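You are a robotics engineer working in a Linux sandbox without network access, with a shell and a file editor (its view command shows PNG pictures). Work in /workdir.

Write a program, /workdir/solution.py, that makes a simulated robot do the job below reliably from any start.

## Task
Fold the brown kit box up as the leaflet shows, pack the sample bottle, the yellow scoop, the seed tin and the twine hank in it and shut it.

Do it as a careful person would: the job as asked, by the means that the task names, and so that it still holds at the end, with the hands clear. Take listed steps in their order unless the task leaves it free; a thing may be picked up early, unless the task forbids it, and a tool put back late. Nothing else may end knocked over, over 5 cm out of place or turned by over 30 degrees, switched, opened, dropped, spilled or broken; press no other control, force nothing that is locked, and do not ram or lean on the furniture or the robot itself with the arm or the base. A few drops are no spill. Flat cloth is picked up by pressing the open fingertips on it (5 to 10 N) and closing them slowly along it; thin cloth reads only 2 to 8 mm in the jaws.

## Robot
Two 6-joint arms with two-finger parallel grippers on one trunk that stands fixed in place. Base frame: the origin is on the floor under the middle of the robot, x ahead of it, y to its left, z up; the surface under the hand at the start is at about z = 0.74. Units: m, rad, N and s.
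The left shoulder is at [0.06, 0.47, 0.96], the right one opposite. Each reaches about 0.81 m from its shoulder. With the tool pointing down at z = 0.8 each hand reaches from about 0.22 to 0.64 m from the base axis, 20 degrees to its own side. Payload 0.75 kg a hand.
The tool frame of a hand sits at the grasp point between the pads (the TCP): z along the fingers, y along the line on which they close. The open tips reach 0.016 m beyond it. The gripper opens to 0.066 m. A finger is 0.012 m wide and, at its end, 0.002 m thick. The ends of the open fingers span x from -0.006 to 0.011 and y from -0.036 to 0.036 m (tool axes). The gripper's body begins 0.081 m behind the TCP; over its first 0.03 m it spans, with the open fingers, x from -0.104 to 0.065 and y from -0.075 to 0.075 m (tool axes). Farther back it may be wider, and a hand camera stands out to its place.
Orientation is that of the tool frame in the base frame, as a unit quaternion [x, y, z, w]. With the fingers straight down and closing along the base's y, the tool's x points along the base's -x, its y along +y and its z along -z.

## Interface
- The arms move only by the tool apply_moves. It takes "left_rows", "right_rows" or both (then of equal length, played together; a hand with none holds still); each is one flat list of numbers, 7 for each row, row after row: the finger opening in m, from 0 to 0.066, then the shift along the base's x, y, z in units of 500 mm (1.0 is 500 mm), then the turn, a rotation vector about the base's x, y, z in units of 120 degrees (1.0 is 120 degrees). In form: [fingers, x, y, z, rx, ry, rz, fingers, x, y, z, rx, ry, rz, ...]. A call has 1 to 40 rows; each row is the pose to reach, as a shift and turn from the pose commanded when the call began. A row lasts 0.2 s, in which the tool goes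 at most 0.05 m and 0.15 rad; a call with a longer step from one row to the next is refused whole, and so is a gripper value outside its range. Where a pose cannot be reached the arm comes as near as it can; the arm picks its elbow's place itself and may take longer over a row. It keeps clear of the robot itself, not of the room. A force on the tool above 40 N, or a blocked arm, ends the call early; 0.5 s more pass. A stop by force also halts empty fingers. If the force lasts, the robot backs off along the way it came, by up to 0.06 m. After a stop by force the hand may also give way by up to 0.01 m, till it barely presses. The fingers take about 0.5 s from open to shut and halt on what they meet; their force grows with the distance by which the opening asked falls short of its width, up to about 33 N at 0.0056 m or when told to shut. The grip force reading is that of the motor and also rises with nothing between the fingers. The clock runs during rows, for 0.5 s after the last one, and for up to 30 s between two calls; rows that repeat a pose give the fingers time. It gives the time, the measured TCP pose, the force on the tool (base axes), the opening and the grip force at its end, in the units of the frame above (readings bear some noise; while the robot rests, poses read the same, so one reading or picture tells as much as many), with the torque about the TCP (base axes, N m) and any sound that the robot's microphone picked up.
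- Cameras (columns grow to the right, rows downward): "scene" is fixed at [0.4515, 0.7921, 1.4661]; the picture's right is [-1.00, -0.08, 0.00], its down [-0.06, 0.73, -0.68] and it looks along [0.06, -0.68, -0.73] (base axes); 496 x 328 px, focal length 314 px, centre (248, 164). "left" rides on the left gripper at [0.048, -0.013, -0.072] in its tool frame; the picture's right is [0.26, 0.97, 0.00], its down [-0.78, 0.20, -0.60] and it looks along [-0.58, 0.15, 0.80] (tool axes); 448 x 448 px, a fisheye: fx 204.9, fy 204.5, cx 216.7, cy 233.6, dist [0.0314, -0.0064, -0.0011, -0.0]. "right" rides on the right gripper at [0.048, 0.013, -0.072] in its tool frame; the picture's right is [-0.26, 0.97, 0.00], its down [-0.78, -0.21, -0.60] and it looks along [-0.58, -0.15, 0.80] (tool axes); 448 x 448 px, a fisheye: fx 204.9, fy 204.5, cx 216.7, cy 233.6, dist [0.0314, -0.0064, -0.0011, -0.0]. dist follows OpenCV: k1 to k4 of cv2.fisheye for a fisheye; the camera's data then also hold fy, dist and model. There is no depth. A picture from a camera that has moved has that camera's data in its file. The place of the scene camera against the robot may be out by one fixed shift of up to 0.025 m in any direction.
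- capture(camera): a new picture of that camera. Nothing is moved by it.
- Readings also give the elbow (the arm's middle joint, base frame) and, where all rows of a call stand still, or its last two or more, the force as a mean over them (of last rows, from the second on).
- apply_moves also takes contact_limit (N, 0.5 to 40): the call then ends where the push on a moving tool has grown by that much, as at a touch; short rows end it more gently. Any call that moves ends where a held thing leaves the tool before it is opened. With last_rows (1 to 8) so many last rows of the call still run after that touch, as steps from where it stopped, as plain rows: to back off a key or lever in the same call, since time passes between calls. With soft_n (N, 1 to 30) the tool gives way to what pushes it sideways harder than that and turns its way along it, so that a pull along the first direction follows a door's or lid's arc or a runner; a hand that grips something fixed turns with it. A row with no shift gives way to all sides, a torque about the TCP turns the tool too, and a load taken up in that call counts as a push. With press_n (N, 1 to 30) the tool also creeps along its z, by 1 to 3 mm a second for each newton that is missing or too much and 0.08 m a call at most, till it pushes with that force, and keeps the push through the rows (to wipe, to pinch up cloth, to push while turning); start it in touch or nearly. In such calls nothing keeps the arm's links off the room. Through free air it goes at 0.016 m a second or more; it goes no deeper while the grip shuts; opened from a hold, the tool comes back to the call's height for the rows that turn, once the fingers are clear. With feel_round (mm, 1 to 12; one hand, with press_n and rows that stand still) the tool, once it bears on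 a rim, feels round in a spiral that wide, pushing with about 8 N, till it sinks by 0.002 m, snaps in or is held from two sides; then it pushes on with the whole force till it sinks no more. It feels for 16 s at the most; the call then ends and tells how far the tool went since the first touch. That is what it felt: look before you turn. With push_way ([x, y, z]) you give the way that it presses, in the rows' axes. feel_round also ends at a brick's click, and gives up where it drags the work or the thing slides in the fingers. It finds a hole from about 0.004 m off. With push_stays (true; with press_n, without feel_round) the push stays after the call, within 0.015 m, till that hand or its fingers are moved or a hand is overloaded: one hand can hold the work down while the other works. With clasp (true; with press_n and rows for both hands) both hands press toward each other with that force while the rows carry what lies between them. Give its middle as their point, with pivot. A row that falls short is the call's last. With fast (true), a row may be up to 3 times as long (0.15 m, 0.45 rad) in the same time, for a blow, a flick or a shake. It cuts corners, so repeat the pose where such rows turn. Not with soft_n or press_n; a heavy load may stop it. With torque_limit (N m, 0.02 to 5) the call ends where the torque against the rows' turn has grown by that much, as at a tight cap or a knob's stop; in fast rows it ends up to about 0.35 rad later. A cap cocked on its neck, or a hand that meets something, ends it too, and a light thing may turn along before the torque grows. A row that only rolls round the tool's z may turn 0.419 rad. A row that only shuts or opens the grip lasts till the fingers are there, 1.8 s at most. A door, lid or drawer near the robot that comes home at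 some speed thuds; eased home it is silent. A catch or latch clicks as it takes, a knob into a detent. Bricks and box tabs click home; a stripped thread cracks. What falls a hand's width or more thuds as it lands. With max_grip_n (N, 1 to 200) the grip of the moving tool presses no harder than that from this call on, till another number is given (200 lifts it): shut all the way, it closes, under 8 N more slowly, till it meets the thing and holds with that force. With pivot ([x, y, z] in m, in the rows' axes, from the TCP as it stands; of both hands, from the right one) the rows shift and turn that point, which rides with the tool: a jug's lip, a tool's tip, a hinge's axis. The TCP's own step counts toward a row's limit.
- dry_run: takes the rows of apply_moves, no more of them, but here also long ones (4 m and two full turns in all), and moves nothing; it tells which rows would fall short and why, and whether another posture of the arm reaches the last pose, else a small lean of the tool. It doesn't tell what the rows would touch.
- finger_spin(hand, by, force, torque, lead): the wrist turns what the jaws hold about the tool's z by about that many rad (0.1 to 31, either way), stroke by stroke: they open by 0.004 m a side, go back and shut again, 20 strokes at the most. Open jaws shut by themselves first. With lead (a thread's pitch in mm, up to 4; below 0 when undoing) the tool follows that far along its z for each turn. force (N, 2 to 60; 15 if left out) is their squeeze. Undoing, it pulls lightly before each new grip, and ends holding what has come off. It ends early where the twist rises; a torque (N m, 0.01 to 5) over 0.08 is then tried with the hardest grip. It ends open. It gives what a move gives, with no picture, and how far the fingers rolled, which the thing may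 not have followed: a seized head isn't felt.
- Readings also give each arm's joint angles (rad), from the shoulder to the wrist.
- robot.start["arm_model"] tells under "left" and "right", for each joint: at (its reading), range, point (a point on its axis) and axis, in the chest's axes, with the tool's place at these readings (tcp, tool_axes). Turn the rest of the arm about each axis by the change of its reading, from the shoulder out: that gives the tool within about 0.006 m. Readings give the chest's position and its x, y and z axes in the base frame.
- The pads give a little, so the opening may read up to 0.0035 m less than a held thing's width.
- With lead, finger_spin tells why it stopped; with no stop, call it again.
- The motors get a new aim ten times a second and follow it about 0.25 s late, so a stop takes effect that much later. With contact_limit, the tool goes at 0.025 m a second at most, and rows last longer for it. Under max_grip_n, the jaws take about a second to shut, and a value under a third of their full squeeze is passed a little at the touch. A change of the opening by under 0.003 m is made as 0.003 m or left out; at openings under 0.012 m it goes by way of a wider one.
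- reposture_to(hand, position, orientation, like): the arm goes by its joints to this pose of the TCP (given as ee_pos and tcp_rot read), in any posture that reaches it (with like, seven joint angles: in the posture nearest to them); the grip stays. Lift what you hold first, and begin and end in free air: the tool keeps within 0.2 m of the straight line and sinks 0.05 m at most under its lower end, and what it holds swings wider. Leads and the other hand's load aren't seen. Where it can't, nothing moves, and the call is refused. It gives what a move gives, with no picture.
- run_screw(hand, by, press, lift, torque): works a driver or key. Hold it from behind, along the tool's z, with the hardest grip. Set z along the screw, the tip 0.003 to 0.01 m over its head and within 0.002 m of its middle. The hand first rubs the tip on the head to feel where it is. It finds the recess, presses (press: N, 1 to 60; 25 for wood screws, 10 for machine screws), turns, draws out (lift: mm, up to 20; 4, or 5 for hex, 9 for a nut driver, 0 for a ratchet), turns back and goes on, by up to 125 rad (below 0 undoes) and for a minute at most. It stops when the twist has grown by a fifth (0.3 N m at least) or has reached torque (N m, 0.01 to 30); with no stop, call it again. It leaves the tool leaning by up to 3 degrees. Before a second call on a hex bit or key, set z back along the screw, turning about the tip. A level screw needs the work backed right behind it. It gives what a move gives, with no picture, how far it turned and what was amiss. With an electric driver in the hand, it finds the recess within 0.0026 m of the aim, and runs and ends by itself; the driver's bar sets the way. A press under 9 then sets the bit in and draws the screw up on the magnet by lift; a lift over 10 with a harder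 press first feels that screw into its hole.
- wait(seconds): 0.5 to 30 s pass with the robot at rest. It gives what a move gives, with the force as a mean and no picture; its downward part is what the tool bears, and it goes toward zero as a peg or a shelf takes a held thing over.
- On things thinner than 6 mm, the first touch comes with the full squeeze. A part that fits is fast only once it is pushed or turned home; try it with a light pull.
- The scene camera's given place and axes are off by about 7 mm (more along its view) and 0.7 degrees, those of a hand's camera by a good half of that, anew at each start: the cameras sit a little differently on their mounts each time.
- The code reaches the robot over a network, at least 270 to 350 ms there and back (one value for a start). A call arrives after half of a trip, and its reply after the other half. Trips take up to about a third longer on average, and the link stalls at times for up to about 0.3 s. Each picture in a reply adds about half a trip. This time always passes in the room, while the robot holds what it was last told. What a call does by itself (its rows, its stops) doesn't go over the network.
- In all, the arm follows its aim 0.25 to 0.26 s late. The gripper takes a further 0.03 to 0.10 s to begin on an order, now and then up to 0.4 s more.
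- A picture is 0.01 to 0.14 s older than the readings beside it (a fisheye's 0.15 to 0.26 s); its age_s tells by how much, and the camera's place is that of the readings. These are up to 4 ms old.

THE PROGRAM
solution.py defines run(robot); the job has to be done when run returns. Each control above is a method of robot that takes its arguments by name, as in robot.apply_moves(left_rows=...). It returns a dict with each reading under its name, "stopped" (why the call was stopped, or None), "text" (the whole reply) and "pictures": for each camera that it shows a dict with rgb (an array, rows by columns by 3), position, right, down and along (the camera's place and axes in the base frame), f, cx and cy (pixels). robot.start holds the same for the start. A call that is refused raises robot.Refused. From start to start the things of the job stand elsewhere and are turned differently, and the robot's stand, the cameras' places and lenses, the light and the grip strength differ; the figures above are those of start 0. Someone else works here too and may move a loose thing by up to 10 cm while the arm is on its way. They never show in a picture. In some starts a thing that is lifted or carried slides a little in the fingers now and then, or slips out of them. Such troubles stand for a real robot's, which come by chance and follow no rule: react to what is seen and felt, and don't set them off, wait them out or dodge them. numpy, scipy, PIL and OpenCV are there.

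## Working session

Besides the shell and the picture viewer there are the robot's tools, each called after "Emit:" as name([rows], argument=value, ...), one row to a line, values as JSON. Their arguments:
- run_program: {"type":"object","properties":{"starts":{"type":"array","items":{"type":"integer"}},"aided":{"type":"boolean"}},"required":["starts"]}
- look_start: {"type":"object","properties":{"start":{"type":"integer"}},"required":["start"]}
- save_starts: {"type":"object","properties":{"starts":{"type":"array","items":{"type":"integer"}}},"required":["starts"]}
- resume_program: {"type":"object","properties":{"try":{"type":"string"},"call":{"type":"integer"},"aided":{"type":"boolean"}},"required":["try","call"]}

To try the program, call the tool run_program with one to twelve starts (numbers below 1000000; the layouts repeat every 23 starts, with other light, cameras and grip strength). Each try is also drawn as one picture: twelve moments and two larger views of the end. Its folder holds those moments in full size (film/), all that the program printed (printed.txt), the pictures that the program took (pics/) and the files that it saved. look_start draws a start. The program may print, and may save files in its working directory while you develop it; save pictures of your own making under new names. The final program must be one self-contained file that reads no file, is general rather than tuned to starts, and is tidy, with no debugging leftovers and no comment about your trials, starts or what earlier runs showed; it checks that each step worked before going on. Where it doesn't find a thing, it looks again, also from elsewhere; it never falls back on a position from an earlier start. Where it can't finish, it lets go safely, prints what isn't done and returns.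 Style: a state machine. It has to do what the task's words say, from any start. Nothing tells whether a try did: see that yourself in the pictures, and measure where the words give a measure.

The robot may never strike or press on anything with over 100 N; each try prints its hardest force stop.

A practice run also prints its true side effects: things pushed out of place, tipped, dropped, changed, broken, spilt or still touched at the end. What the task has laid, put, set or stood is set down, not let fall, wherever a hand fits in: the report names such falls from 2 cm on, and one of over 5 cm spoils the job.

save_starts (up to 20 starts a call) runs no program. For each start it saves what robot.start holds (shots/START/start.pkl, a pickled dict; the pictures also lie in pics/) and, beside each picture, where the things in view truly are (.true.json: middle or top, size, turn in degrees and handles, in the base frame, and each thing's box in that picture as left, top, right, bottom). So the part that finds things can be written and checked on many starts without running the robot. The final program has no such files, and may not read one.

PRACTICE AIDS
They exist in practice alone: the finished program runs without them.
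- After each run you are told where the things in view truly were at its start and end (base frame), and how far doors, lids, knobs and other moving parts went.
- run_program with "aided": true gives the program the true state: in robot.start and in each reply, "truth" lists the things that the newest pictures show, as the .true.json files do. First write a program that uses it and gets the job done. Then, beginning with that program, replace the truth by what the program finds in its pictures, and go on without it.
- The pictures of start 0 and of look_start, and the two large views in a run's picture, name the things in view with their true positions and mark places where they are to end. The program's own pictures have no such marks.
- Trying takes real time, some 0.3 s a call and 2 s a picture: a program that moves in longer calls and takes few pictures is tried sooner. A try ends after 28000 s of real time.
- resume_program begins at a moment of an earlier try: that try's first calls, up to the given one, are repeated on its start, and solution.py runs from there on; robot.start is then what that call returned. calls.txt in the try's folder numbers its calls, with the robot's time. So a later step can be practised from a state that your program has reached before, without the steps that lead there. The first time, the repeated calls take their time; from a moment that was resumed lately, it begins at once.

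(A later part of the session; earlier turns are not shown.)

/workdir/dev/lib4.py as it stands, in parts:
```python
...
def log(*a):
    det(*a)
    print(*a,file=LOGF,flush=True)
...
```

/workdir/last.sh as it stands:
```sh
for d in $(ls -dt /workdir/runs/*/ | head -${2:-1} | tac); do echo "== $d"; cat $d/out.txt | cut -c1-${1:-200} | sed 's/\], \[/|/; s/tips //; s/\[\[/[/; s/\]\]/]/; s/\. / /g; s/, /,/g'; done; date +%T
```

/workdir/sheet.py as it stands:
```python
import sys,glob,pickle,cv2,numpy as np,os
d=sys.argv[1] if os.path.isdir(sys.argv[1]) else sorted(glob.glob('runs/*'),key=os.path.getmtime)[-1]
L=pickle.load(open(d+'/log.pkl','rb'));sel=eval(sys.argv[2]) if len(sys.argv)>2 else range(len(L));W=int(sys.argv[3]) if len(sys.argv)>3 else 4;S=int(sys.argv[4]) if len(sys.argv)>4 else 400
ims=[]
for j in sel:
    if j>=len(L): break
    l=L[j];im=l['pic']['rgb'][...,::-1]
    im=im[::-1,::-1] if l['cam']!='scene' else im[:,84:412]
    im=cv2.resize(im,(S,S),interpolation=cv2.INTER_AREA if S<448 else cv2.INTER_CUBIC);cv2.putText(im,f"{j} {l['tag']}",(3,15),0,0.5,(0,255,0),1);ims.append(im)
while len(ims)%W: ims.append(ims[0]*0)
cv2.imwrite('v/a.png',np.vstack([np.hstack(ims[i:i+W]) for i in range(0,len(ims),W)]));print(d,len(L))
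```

Emit:
run_program(starts=[0,1,6,17], aided=true)

```text
start 0: the program ran to its end; ended at 338 s after 159 calls; force stops 5, the hardest at 40 N; side effects: none; picture: runs/039_start0/film.png
truly, at the start (base frame, m): brown kit box middle [0.47, 0.252, 0.741], turned -11.0 degrees; sample bottle middle [0.573, -0.021, 0.759], turned -90.0 degrees; brown kit box inside top [0.47, 0.254, 0.743], turned -11.0 degrees; yellow scoop middle [0.574, -0.127, 0.759], turned -90.0 degrees; seed tin middle [0.488, -0.013, 0.759], turned -90.0 degrees; twine hank middle [0.489, -0.123, 0.759], turned -90.0 degrees; brown kit box left front ear middle [0.332, 0.187, 0.741], turned to -0.0 degrees (shut 90.0, open 0.0); brown kit box left side middle [0.349, 0.276, 0.741], turned to 0.0 degrees (shut 90.0, open 0.0); brown kit box wall top middle [0.448, 0.141, 0.741], turned to -0.0 degrees (shut 90.0, open 0.0); brown kit box inner wall middle [0.444, 0.117, 0.741], turned to -0.0 degrees (shut 90.0, open 0.0); brown kit box front wall middle [0.453, 0.166, 0.741], turned to -0.0 degrees (shut 90.0, open 0.0); goods board middle [0.528, -0.068, 0.748], turned -90.0 degrees; brown kit box left back ear middle [0.366, 0.362, 0.741], turned to 0.0 degrees (shut 90.0, open 0.0); brown kit box back wall middle [0.487, 0.339, 0.741], turned to -0.0 degrees (shut 90.0, open 0.0); brown kit box right front ear middle [0.574, 0.14, 0.741], turned to -0.0 degrees (shut 90.0, open 0.0); brown kit box right side middle [0.591, 0.229, 0.741], turned to 0.0 degrees (shut 90.0, open 0.0)
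truly, at the end (base frame, m): brown kit box middle [0.439, 0.337, 0.742], turned 156.0 degrees; sample bottle middle [0.573, -0.021, 0.759], turned -90.0 degrees; brown kit box inside top [0.438, 0.336, 0.743], turned 156.0 degrees; yellow scoop middle [0.574, -0.127, 0.759], turned -90.0 degrees; seed tin middle [0.488, -0.013, 0.759], turned -90.0 degrees; twine hank middle [0.489, -0.123, 0.759], turned -90.0 degrees; brown kit box inner wall middle [0.476, 0.421, 0.793], turned to 66.7 degrees (shut 90.0, open 0.0); brown kit box wall top middle [0.48, 0.43, 0.772], turned to 15.6 degrees (shut 90.0, open 0.0); brown kit box front wall middle [0.473, 0.413, 0.755], turned to 40.1 degrees (shut 90.0, open 0.0); brown kit box left front ear middle [0.551, 0.371, 0.771], turned to 60.5 degrees (shut 90.0, open 0.0); brown kit box right front ear middle [0.389, 0.444, 0.771], turned to 60.5 degrees (shut 90.0, open 0.0); brown kit box left side middle [0.54, 0.292, 0.761], turned to 65.1 degrees (shut 90.0, open 0.0); brown kit box right side middle [0.338, 0.383, 0.761], turned to 65.1 degrees (shut 90.0, open 0.0); brown kit box back wall middle [0.403, 0.257, 0.742], turned to -0.1 degrees (shut 90.0, open 0.0); brown kit box lid middle [0.369, 0.181, 0.742], turned to -0.0 degrees (shut 90.0, open 0.0); brown kit box left back ear middle [0.504, 0.212, 0.761], turned to 0.2 degrees (shut 90.0, open 0.0)
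truly, parts that move: brown kit box left front ear turns from 90 (shut) to 0 (open) degrees: -0 at the start, -14.4 to 114.2 on the way, 60.5 at the end; brown kit box left side turns from 90 (shut) to 0 (open) degrees: 0 at the start, 0 to 141.4 on the way, 65.1 at the end; brown kit box wall top turns from 90 (shut) to 0 (open) degrees: -0 at the start, -0 to 32.3 on the way, 15.6 at the end; brown kit box inner wall turns from 90 (shut) to 0 (open) degrees: -0 at the start, -0.4 to 127.3 on the way, 66.7 at the end; brown kit box front wall turns from 90 (shut) to 0 (open) degrees: -0 at the start, -0.1 to 83.1 on the way, 40.1 at the end; brown kit box left back ear turns from 90 (shut) to 0 (open) degrees: 0 at the start, -14.3 to 0.3 on the way, 0.2 at the end; brown kit box back wall turns from 90 (shut) to 0 (open) degrees: -0 at the start, -0.1 to 0.3 on the way, -0.1 at the end; brown kit box right front ear turns from 90 (shut) to 0 (open) degrees: -0 at the start, -23.2 to 87.3 on the way, 60.5 at the end

start 1: the program ran to its end; ended at 160 s after 76 calls; force stops 4, the hardest at 47 N; side effects: none; picture: runs/039_start1/film.png
truly, at the start (base frame, m): brown kit box middle [0.434, 0.327, 0.741], turned 26.0 degrees; sample bottle middle [0.506, -0.09, 0.759], turned -125.0 degrees; brown kit box inside top [0.433, 0.329, 0.743], turned 26.0 degrees; yellow scoop middle [0.445, -0.178, 0.759], turned -125.0 degrees; seed tin middle [0.441, -0.035, 0.759], turned -125.0 degrees; twine hank middle [0.378, -0.125, 0.759], turned -125.0 degrees; brown kit box left front ear middle [0.364, 0.192, 0.741], turned to -0.0 degrees (shut 90.0, open 0.0); brown kit box left side middle [0.324, 0.273, 0.741], turned to 0.0 degrees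 (shut 90.0, open 0.0); brown kit box front wall middle [0.473, 0.248, 0.741], turned to -0.0 degrees (shut 90.0, open 0.0); brown kit box wall top middle [0.484, 0.226, 0.741], turned to -0.0 degrees (shut 90.0, open 0.0); brown kit box inner wall middle [0.495, 0.204, 0.741], turned to -0.0 degrees (shut 90.0, open 0.0); goods board middle [0.442, -0.103, 0.748], turned -125.0 degrees; brown kit box left back ear middle [0.285, 0.352, 0.741], turned to 0.0 degrees (shut 90.0, open 0.0); brown kit box back wall middle [0.395, 0.406, 0.741], turned to -0.0 degrees (shut 90.0, open 0.0); brown kit box right front ear middle [0.584, 0.3, 0.741], turned to -0.0 degrees (shut 90.0, open 0.0); brown kit box right side middle [0.545, 0.381, 0.741], turned to 0.0 degrees (shut 90.0, open 0.0)
truly, at the end (base frame, m): brown kit box middle [0.366, 0.335, 0.742], turned 106.0 degrees; sample bottle middle [0.506, -0.09, 0.759], turned -125.0 degrees; brown kit box inside top [0.364, 0.334, 0.743], turned 106.0 degrees; yellow scoop middle [0.445, -0.178, 0.759], turned -125.0 degrees; brown kit box left back ear middle [0.312, 0.206, 0.762], turned to -3.0 degrees (shut 90.0, open 0.0); brown kit box right front ear middle [0.423, 0.452, 0.765], turned to 22.5 degrees (shut 90.0, open 0.0); brown kit box left side middle [0.396, 0.232, 0.762], turned to 75.0 degrees (shut 90.0, open 0.0); brown kit box right side middle [0.336, 0.436, 0.763], turned to 77.3 degrees (shut 90.0, open 0.0); brown kit box left lid wing middle [0.231, 0.177, 0.742], turned to 0.1 degrees (shut 90.0, open 0.0); brown kit box front wall middle [0.45, 0.36, 0.742], turned to 0.0 degrees (shut 90.0, open 0.0); brown kit box wall top middle [0.474, 0.367, 0.742], turned to -0.0 degrees (shut 90.0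, open 0.0); brown kit box inner wall middle [0.498, 0.373, 0.742], turned to -0.0 degrees (shut 90.0, open 0.0); brown kit box back wall middle [0.281, 0.31, 0.742], turned to 0.0 degrees (shut 90.0, open 0.0); brown kit box left front ear middle [0.483, 0.256, 0.762], turned to -3.0 degrees (shut 90.0, open 0.0); brown kit box right back ear middle [0.251, 0.414, 0.762], turned to -5.4 degrees (shut 90.0, open 0.0); brown kit box lid middle [0.201, 0.286, 0.741], turned to -0.0 degrees (shut 90.0, open 0.0)
truly, parts that move: brown kit box left front ear turns from 90 (shut) to 0 (open) degrees: -0 at the start, -18.3 to -0 on the way, -3 at the end; brown kit box left side turns from 90 (shut) to 0 (open) degrees: 0 at the start, 0 to 142.7 on the way, 75 at the end; brown kit box front wall turns from 90 (shut) to 0 (open) degrees: -0 at the start, -0 to 0.4 on the way, 0 at the end; brown kit box wall top turns from 90 (shut) to 0 (open) degrees: -0 at the start, -0 to -0 on the way, -0 at the end; brown kit box inner wall turns from 90 (shut) to 0 (open) degrees: -0 at the start, -0 to -0 on the way, -0 at the end; brown kit box left back ear turns from 90 (shut) to 0 (open) degrees: 0 at the start, -18.3 to 0.1 on the way, -3 at the end; brown kit box back wall turns from 90 (shut) to 0 (open) degrees: -0 at the start, -0.2 to -0 on the way, 0 at the end; brown kit box right front ear turns from 90 (shut) to 0 (open) degrees: -0 at the start, -21.1 to 22.5 on the way, 22.5 at the end

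start 6: the program ran to its end; ended at 369 s after 174 calls; force stops 3, the hardest at 43 N; side effects: none; picture: runs/039_start6/film.png
truly, at the start (base frame, m): brown kit box middle [0.433, 0.147, 0.741], turned 20.0 degrees; sample bottle middle [0.425, -0.279, 0.759], turned 86.0 degrees; brown kit box inside top [0.432, 0.148, 0.743], turned 20.0 degrees; yellow scoop middle [0.432, -0.173, 0.759], turned 86.0 degrees; seed tin middle [0.51, -0.293, 0.759], turned 86.0 degrees; twine hank middle [0.517, -0.183, 0.759], turned 86.0 degrees; goods board middle [0.473, -0.235, 0.748], turned 86.0 degrees; brown kit box left side middle [0.317, 0.105, 0.741], turned to 0.0 degrees (shut 90.0, open 0.0); brown kit box left front ear middle [0.347, 0.02, 0.741], turned to -0.0 degrees (shut 90.0, open 0.0); brown kit box front wall middle [0.462, 0.063, 0.741], turned to -0.0 degrees (shut 90.0, open 0.0); brown kit box left back ear middle [0.288, 0.188, 0.741], turned to 0.0 degrees (shut 90.0, open 0.0); brown kit box wall top middle [0.471, 0.04, 0.741], turned to -0.0 degrees (shut 90.0, open 0.0); brown kit box inner wall middle [0.479, 0.017, 0.741], turned to -0.0 degrees (shut 90.0, open 0.0); brown kit box back wall middle [0.403, 0.23, 0.741], turned to -0.0 degrees (shut 90.0, open 0.0); brown kit box left lid wing middle [0.268, 0.273, 0.741], turned to 0.0 degrees (shut 90.0, open 0.0); brown kit box lid middle [0.375, 0.308, 0.741], turned to -0.0 degrees (shut 90.0, open 0.0)
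truly, at the end (base frame, m): brown kit box middle [0.407, 0.237, 0.742], turned 154.0 degrees; sample bottle middle [0.425, -0.279, 0.759], turned 86.0 degrees; brown kit box inside top [0.406, 0.235, 0.743], turned 154.0 degrees; yellow scoop middle [0.432, -0.173, 0.759], turned 86.0 degrees; seed tin middle [0.51, -0.293, 0.759], turned 86.0 degrees; twine hank middle [0.517, -0.183, 0.759], turned 86.0 degrees; brown kit box inner wall middle [0.461, 0.346, 0.766], turned to 20.7 degrees (shut 90.0, open 0.0); brown kit box wall top middle [0.456, 0.337, 0.744], turned to 47.0 degrees (shut 90.0, open 0.0); brown kit box front wall middle [0.446, 0.316, 0.742], turned to -0.0 degrees (shut 90.0, open 0.0); brown kit box left front ear middle [0.52, 0.267, 0.77], turned to 57.3 degrees (shut 90.0, open 0.0); brown kit box right front ear middle [0.362, 0.349, 0.769], turned to 49.1 degrees (shut 90.0, open 0.0); brown kit box back wall middle [0.368, 0.158, 0.742], turned to -0.0 degrees (shut 90.0, open 0.0); brown kit box right back ear middle [0.268, 0.208, 0.761], turned to -5.3 degrees (shut 90.0, open 0.0); brown kit box lid middle [0.331, 0.083, 0.741], turned to 0.0 degrees (shut 90.0, open 0.0); brown kit box left back ear middle [0.468, 0.109, 0.76], turned to -6.5 degrees (shut 90.0, open 0.0); brown kit box left side middle [0.505, 0.188, 0.762], turned to 68.4 degrees (shut 90.0, open 0.0)
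truly, parts that move: brown kit box left side turns from 90 (shut) to 0 (open) degrees: 0 at the start, 0 to 143.4 on the way, 68.4 at the end; brown kit box left front ear turns from 90 (shut) to 0 (open) degrees: -0 at the start, -19.4 to 108.6 on the way, 57.3 at the end; brown kit box front wall turns from 90 (shut) to 0 (open) degrees: -0 at the start, -1.2 to 1.1 on the way, -0 at the end; brown kit box left back ear turns from 90 (shut) to 0 (open) degrees: 0 at the start, -19.3 to 1.2 on the way, -6.5 at the end; brown kit box wall top turns from 90 (shut) to 0 (open) degrees: -0 at the start, -0 to 80.6 on the way, 47 at the end; brown kit box inner wall turns from 90 (shut) to 0 (open) degrees: -0 at the start, -1.3 to 42.3 on the way, 20.7 at the end; brown kit box back wall turns from 90 (shut) to 0 (open) degrees: -0 at the start, -0.1 to 0.3 on the way, -0 at the end; brown kit box left lid wing turns from 90 (shut) to 0 (open) degrees: 0 at the start, 0 to 0.1 on the way, 0.1 at the end

start 17: the program ran to its end; ended at 338 s after 155 calls; force stops 3, the hardest at 47 N; side effects: none; picture: runs/039_start17/film.png
truly, at the start (base frame, m): brown kit box middle [0.467, 0.322, 0.741], turned 29.0 degrees; sample bottle middle [0.611, -0.046, 0.759], turned -109.0 degrees; brown kit box inside top [0.466, 0.323, 0.743], turned 29.0 degrees; yellow scoop middle [0.576, -0.147, 0.759], turned -109.0 degrees; seed tin middle [0.534, -0.011, 0.759], turned -109.0 degrees; twine hank middle [0.498, -0.115, 0.759], turned -109.0 degrees; brown kit box left front ear middle [0.403, 0.183, 0.741], turned to -0.0 degrees (shut 90.0, open 0.0); brown kit box left side middle [0.359, 0.262, 0.741], turned to 0.0 degrees (shut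 90.0, open 0.0); brown kit box front wall middle [0.51, 0.245, 0.741], turned to -0.0 degrees (shut 90.0, open 0.0); brown kit box wall top middle [0.522, 0.223, 0.741], turned to -0.0 degrees (shut 90.0, open 0.0); brown kit box inner wall middle [0.534, 0.202, 0.741], turned to -0.0 degrees (shut 90.0, open 0.0); brown kit box left back ear middle [0.317, 0.338, 0.741], turned to 0.0 degrees (shut 90.0, open 0.0); brown kit box back wall middle [0.424, 0.399, 0.741], turned to -0.0 degrees (shut 90.0, open 0.0); brown kit box left lid wing middle [0.283, 0.418, 0.741], turned to 0.0 degrees (shut 90.0, open 0.0); brown kit box right front ear middle [0.618, 0.303, 0.741], turned to -0.0 degrees (shut 90.0, open 0.0); brown kit box right side middle [0.574, 0.382, 0.741], turned to 0.0 degrees (shut 90.0, open 0.0)
truly, at the end (base frame, m): brown kit box middle [0.407, 0.24, 0.742], turned 165.0 degrees; brown kit box inside top [0.406, 0.238, 0.743], turned 165.0 degrees; seed tin middle [0.534, -0.011, 0.759], turned -109.0 degrees; brown kit box inner wall middle [0.442, 0.371, 0.75], turned to 4.6 degrees (shut 90.0, open 0.0); brown kit box wall top middle [0.436, 0.349, 0.742], turned to 15.7 degrees (shut 90.0, open 0.0); brown kit box front wall middle [0.429, 0.325, 0.742], turned to -1.1 degrees (shut 90.0, open 0.0); brown kit box left front ear middle [0.519, 0.295, 0.77], turned to 43.6 degrees (shut 90.0, open 0.0); brown kit box right front ear middle [0.343, 0.336, 0.77], turned to 60.5 degrees (shut 90.0, open 0.0); brown kit box left side middle [0.514, 0.211, 0.761], turned to 63.2 degrees (shut 90.0, open 0.0); brown kit box right side middle [0.302, 0.268, 0.762], turned to 70.5 degrees (shut 90.0, open 0.0); brown kit box back wall middle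 [0.384, 0.154, 0.742], turned to 0.3 degrees (shut 90.0, open 0.0); brown kit box left back ear middle [0.492, 0.126, 0.76], turned to -1.2 degrees (shut 90.0, open 0.0); brown kit box lid middle [0.363, 0.074, 0.741], turned to 0.0 degrees (shut 90.0, open 0.0); brown kit box right lid wing middle [0.253, 0.101, 0.742], turned to 0.0 degrees (shut 90.0, open 0.0); brown kit box left lid wing middle [0.471, 0.043, 0.742], turned to 0.1 degrees (shut 90.0, open 0.0); brown kit box lid flap middle [0.342, -0.002, 0.742], turned to 0.1 degrees (shut 90.0, open 0.0)
truly, parts that move: brown kit box left front ear turns from 90 (shut) to 0 (open) degrees: -0 at the start, -8.4 to 43.8 on the way, 43.6 at the end; brown kit box left side turns from 90 (shut) to 0 (open) degrees: 0 at the start, 0 to 140.6 on the way, 63.2 at the end; brown kit box front wall turns from 90 (shut) to 0 (open) degrees: -0 at the start, -3.7 to 0.2 on the way, -1.1 at the end; brown kit box wall top turns from 90 (shut) to 0 (open) degrees: -0 at the start, -0 to 72.9 on the way, 15.7 at the end; brown kit box inner wall turns from 90 (shut) to 0 (open) degrees: -0 at the start, -3.7 to 14.7 on the way, 4.6 at the end; brown kit box left back ear turns from 90 (shut) to 0 (open) degrees: 0 at the start, -8.6 to 0 on the way, -1.2 at the end; brown kit box back wall turns from 90 (shut) to 0 (open) degrees: -0 at the start, -0.1 to 0.4 on the way, 0.3 at the end; brown kit box left lid wing turns from 90 (shut) to 0 (open) degrees: 0 at the start, 0 to 0.1 on the way, 0.1 at the end
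```

```bash
cd /workdir && bash last.sh 230 4 | sed 's/the force on the tool passed its limit/FORCE/; s/(left hand)//'; python3 - <<'E'
import pickle
for s in (0,1,17):
    L=pickle.load(open(f'/workdir/runs/039_start{s}/log.pkl','rb'));print(s,[(j,l['tag']) for j,l in enumerate(L) if l['tag'] in('pin','ear','fearR','fearL','roll')])
E
```

```text
== /workdir/runs/039_start1/
  ! row 2 : FORCE a 15
  ! row 29 : FORCE  29
sideL psi123 r0.39 0 A>29 12 B>61 28 Z>143 = 76 in 41s
sideR psi63 r0.48 0 A>29 12 B>61 22 Z>144 = 77 in 45s
box 447,368,1 155 t0  136.1
  ! row 12 (right hand): FORCE 12
pin (156,0.9811320754716981) [0 0 0.] 12:3,8,2 r0.70
  ! row 8 : FORCE a 29
fearR -5.4 (63.0,0.1) 5:2,-1,6 = 22.5 turned -49 in 13s
for x in Rot.from_matrix(c[1]).as_quat()],like=[float(x) for x in np.insert(q,2,0)])
           ~~~~~~~~~~~~~~~~^^^^^^^^^^^^^^^^^^^^^^^^^^^^^^^^^^^^^^^^^^^^^^^^^^^^^^^^^^^^^^^^^^^^^^^^^^^^^^^^^^^^^^^^^^^^^^^^^^^^^^^^^^^^^^^^^^^^^^^^^^^^^^^^^^^^^^^^^^^^^^^^^^^^
           ~~~~~~~~~~~~^^
Refused: it found no way there; nothing moved

== /workdir/runs/039_start17/
sideL psi119 r0.37 0 A>30 13 B>57 27 Z>141 = 75 in 44s
sideR psi63 r0.47 0 A>31 12 B>61 22 Z>141 = 75 in 45s
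box 452,370,1 155 t0  129.3
  ! right hand out of reach,approached as far as the arm can: row 9 (row 9: joint 2 at its end (1 is at the shoulder); short by 0.011 m and 0.017 rad) 12
pin (134,0.788235294117647) [ 1 -1 -0.] 28:6,10,25 r0.70
fearR 114.9 (23.8,0.1) 17:3,4,19 = 60.7 turned 0 in 15s
  ! row 9 : FORCE a 29
fearL -1.3 (63.5,0.3) 7:-7,1,6 = 43.8 turned 6 in 15s
  ! row 2 : FORCE a 16
  ! row 31 : FORCE  36
inner psi72 r0.42 0 A>36 4 B>48 12 B>60 19 B>61 16 B>63 25 Z>72! 3 B>16! 16 B>26! 26 Z>87! 3 B>20! = 20 in 163s
  ! right hand out of reach,approached as far as the arm can: row 8 (row 8: joint 2 at its end (1 is at the shoulder); short by 0.012 m and 0.0 rad) 10
== /workdir/runs/039_start0/
sideL psi158 r0.37 0 A>28 10 B>59 28 Z>141 = 75 in 45s
  ! row 8 : FORCE a 9
  ! off
sideR psi63 r0.49 0 A>4! 4 B>43 18 B>60 29 Z>145 = 77 in 59s
box 448,375,1 155 t0  147.3
  ! right hand out of reach,approached as far as the arm can: row 9 (row 9: joint 2 at its end (1 is at the shoulder); short by 0.016 m and 0.035 rad) 12
pin (142,0.8160919540229885) [-2 -1 -1.] 37:10,23,26 r0.71
  ! row 14 : FORCE  29
fearR 5.6 (62.6,0.1) 5:3,0,4 = 47.9 turned 0 in 13s
fearL 114.2 (26.8,0.0) 24:-1,-1,24 = 60.4 turned -0 in 18s
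  ! row 19 : FORCE  24
  ! row 7 : FORCE a 26
  ! row 22 : FORCE  27
inner psi65 r0.44 0 A>1! 0 A>1! 0 A>34 2 B>47 11 B>60 21 B>62 26 Z>156! 85 Z>103! 85 Z>85! 72 Z>81! = 82 in 145s
  ! right hand out of reach,approached as far as the arm can: row 8 (row 8: the arm is stretched; short by 0.023 m and 0.0 rad) 10
== /workdir/runs/039_start6/
sideR psi50 r0.52 0 A>4! 4 B>43 13 B>54 24 Z>144 = 79 in 61s
sideL psi98 r0.39 0 A>28 10 B>59 25 Z>143 = 76 in 49s
box 448,364,1 155 t0  162.3
  ! row 8 (right hand): FORCE  12
pin (149,0.9430379746835443) [0 0 0.] 9:-5,-11,3 r0.70
  ! row 10 : FORCE  29
fearR -5.2 (62.8,0.0) 7:2,0,8 = 49.2 turned -3 in 14s
fearL 108.6 (25.0,0.0) 24:0,2,25 = 57.3 turned -0 in 18s
  ! row 27 : FORCE  36
  ! left hand out of reach,approached as far as the arm can: row 23 (row 23: the arm would meet the other arm; short by 0.004 m and 0.087 rad) 33
inner psi64 r0.44 1 A>0! 0 A>0! 0 A>1! 1 A>2! 2 B>2! 2 B>42 8 B>60 20 B>49! 24 Z>44! 32 Z>123! = 68 in 161s
06:26:29
0 [(29, 'pin'), (30, 'ear'), (31, 'fearR'), (33, 'ear'), (34, 'fearL')]
1 [(27, 'pin'), (28, 'ear'), (29, 'fearR')]
17 [(26, 'pin'), (27, 'ear'), (28, 'fearR'), (30, 'ear'), (31, 'fearL')]
```

```bash
cd /workdir && for s in 17 0; do sed -n '/^inner psi/,$p' runs/039_start$s/det.txt | sed 's/the force on the tool passed its limit/FORCE/; s/(left hand)//; s/, /,/g' | cut -c1-125 | head -16; done; python3 - <<'E'
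import pickle
L=pickle.load(open('/workdir/runs/039_start17/log.pkl','rb'))
print([(j,l['tag'][:2],[round(t['centre'][1]*1000) for t in l['truth'] if t['name']=='brown kit box'][0]) for j,l in enumerate(L) if j>32])
E
python3 sheet.py runs/039_start17 "[34,46,47,49,50,51,52,53]" 4 330
```

```text
inner psi72 r0.42
  0.0 I[-16.7,0.7] s-0 19:-1,2,21 [12.1] -> 37 36 [21,60,44] (54.3,10.3) 27:2,2,24 [-17.8,2.7] 23 
  3.5 I[-16.1,0.3] s0 18:1,1,20 [9.4] -> 50 48 [35,60,44] (53.2,6.0) 30:-1,6,26 [-20.8,0.8] 30 
  11.5 I[-17.1,0.3] s-0 16:-2,4,17 [8.9] -> 65 60 [46,60,44] (48.9,5.3) 30:3,7,24 [-19.2,-0.3] 34 
  18.6 I[-17.3,0.3] s-0 14:-1,3,15 [2.7,11.7] -> 65 61 [50,60,44] (47.3,0.1) 28:1,5,25 [-20.5,0.8] 28 
  16.4 I[-18.0,0.2] s0 18:-3,9,18 [5.4] -> 65 63 [52,60,44] (49.1,5.9) 31:1,4,27 [-20.1,0.6] 30 
  ! row 2 : FORCE a 16
  ! row 31 : FORCE  36
  25.4 I[-19.7,2.9] s-9 21:-3,6,22 [] -> 178 72 [62,60,43] (43.5,25.6) 6:-2,4,7 [-29.2,-4.8] 50 STOP
  2.6 I[-21.5,2.5] s-3 13:-0,3,14 [2.7,0.5,0.8,1.6] -> 50 16 [16,60,43] (42.9,0.1) 25:-3,3,16 [-23.8,-4.7] 35 
  15.7 I[-20.0,0.3] s-4 9:-1,3,11 [11.8] -> 65 26 [24,60,43] (46.7,0.0) 23:1,-2,17 [-26.8,0.7] 29 
  25.7 I[-24.3,0.6] s-1 10:1,-3,11 [] -> 178 87 [73,60,43] (34.0,13.3) 35:7,13,30 [-32.1,-0.9] 50 
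  2.6 I[-19.4,2.6] s-18 17:-1,-6,17 [1.8,1.4,0.9,0.5] -> 50 20 [16,60,44] (42.1,0.1) 19:-2,1,10 [-19.7,-5.0] 36 
inner psi72 r0.42 0 A>36 4 B>48 12 B>60 19 B>61 16 B>63 25 Z>72! 3 B>16! 16 B>26! 26 Z>87! 3 B>20! = 20 in 163s
  ! right hand out of reach,approached as far as the arm can: row 8 (row 8: joint 2 at its end (1 is at the shoulder); short 
inner psi65 r0.44
  0.1 I[-16.8,0.2] s-0 18:-0,3,20 [12.6] -> 37 1 [1,48,60] (49.6,0.0) 20:-2,4,23 [-21.8,5.2] 22 
  0.0 I[-17.3,0.2] s0 17:0,0,19 [16.2] -> 37 1 [1,48,60] (50.8,0.1) 19:-3,8,24 [-21.5,4.5] 22 
  0.2 I[-16.9,-0.5] s-0 20:4,-8,19 [16.0] -> 37 34 [18,48,60] (54.0,6.3) 19:6,3,20 [-14.8,5.6] 23 
  2.0 I[-17.4,-0.1] s0 16:0,-1,17 [12.8] -> 50 47 [28,48,60] (54.4,7.3) 28:7,-2,23 [-17.4,5.0] 31 
  11.2 I[-17.9,-0.2] s-0 15:1,3,17 [8.4] -> 65 60 [31,48,60] (49.2,3.8) 26:8,-0,20 [-15.2,4.5] 35 
  21.3 I[-20.0,-0.4] s0 15:-1,3,16 [7.6] -> 65 62 [32,48,60] (49.0,1.8) 29:5,3,25 [-19.2,4.6] 25 
  26.4 I[-20.5,-0.3] s-0 19:2,-3,20 [] -> 178 156 [28,77,79] (6.8,3.8) 26:3,2,25 [-18.8,4.7] 49 
  ! row 19 : FORCE  24
  84.7 I[-41.9,0.1] s-0 20:-3,10,19 [] -> 178 103 [27,80,74] (47.6,13.5) 5:-2,2,6 [-50.6,4.2] 50 STOP
  85.2 I[-46.2,1.0] s-0 16:2,-6,16 [] -> 178 85 [19,66,66] (43.4,12.0) 25:7,10,26 [-57.1,6.0] 27 
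  ! row 7 : FORCE a 26
  ! row 22 : FORCE  27
  71.6 I[-36.6,3.3] s-7 18:-0,-3,19 [] -> 178 81 [19,80,79] (44.4,10.1) 5:-2,2,7 [-48.6,5.1] 50 STOP
inner psi65 r0.44 0 A>1! 0 A>1! 0 A>34 2 B>47 11 B>60 21 B>62 26 Z>156! 85 Z>103! 85 Z>85! 72 Z>81! = 82 in 145s
  ! right hand out of reach,approached as far as the arm can: row 8 (row 8: the arm is stretched; short by 0.023 m and 0.0 ra
[(33, 'ho', 359), (34, 'do', 359), (35, 'in', 359), (36, 'up', 356), (37, 'do', 356), (38, 'in', 355), (39, 'up', 352), (40, 'do', 352), (41, 'in', 351), (42, 'up', 347), (43, 'do', 347), (44, 'in', 345), (45, 'up', 342), (46, 'do', 342), (47, 'in', 342), (48, 'up', 343), (49, 'do', 333), (50, 'in', 317), (51, 'fr', 317), (52, 'do', 314), (53, 'in', 303), (54, 'up', 305), (55, 'do', 302), (56, 'in', 293), (57, 'up', 288), (58, 'do', 287), (59, 'in', 264), (60, 'fr', 265), (61, 'do', 248), (62, 'in', 237), (63, 'up', 240)]
runs/039_start17 64
```

View /workdir/v/a.png

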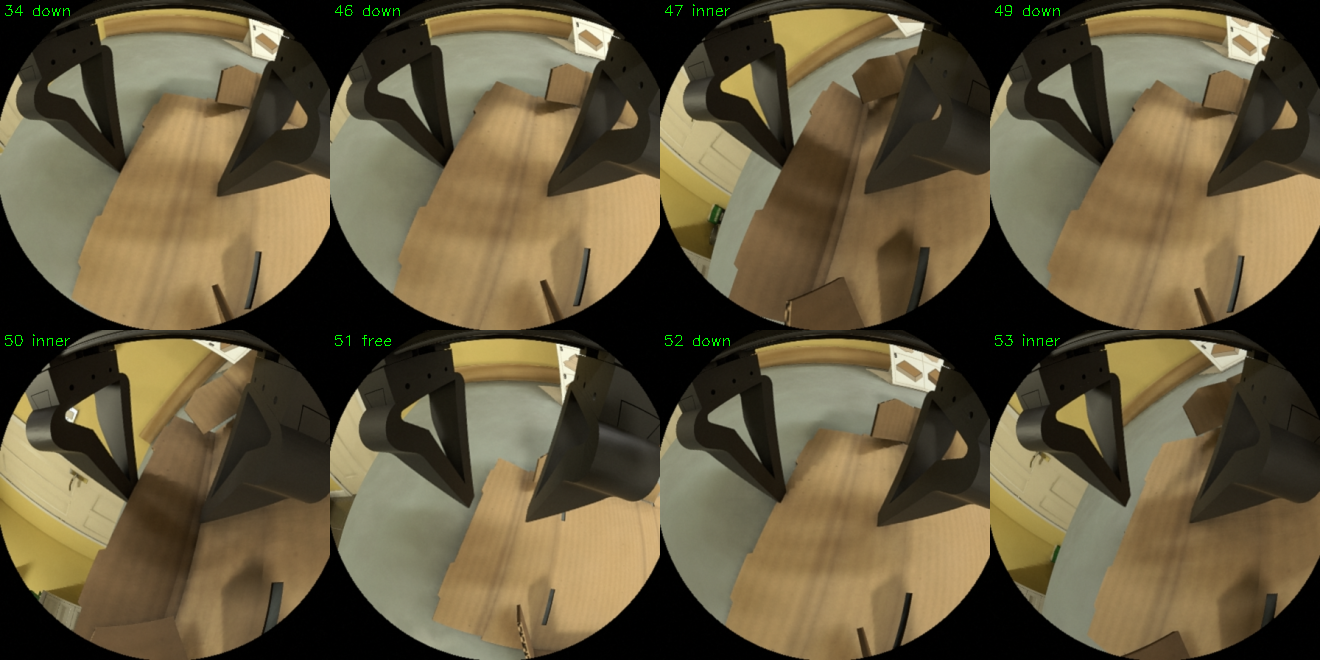

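```bash
cd /workdir && ls dev runs | tail -80
```

```text
fing.py
fit1.py
fit2.py
fit3.py
fit4.py
g1.py
id1.py
lib0.py
lib1.py
lib2.py
lib3.py
lib4.py
pc.py
t1.py
trk.py
vis0.py

runs:
003_start0
004_start15
005_start15
006_start6
007_start1
007_start6
008_start6
009_start6
010_start6
011_start0
012_start16
013_start1
013_start16
013_start2
013_start8
014_start0
015_start0
016_start0
017_start0
018_start0
019_start0
020_start0
021_start0
022_start0
023_start0
024_start0
025_start0
025_start8
026_start0
027_start0
028_start1
028_start3
028_start6
029_start1
029_start6
030_start1
030_start6
031_start1
031_start16
031_start6
032_start1
032_start6
033_start1
034_start0
034_start1
034_start17
034_start6
035_start0
035_start1
035_start6
036_start0
036_start1
036_start6
037_start0
037_start1
037_start17
037_start6
038_start17
039_start0
039_start1
039_start17
039_start6
```

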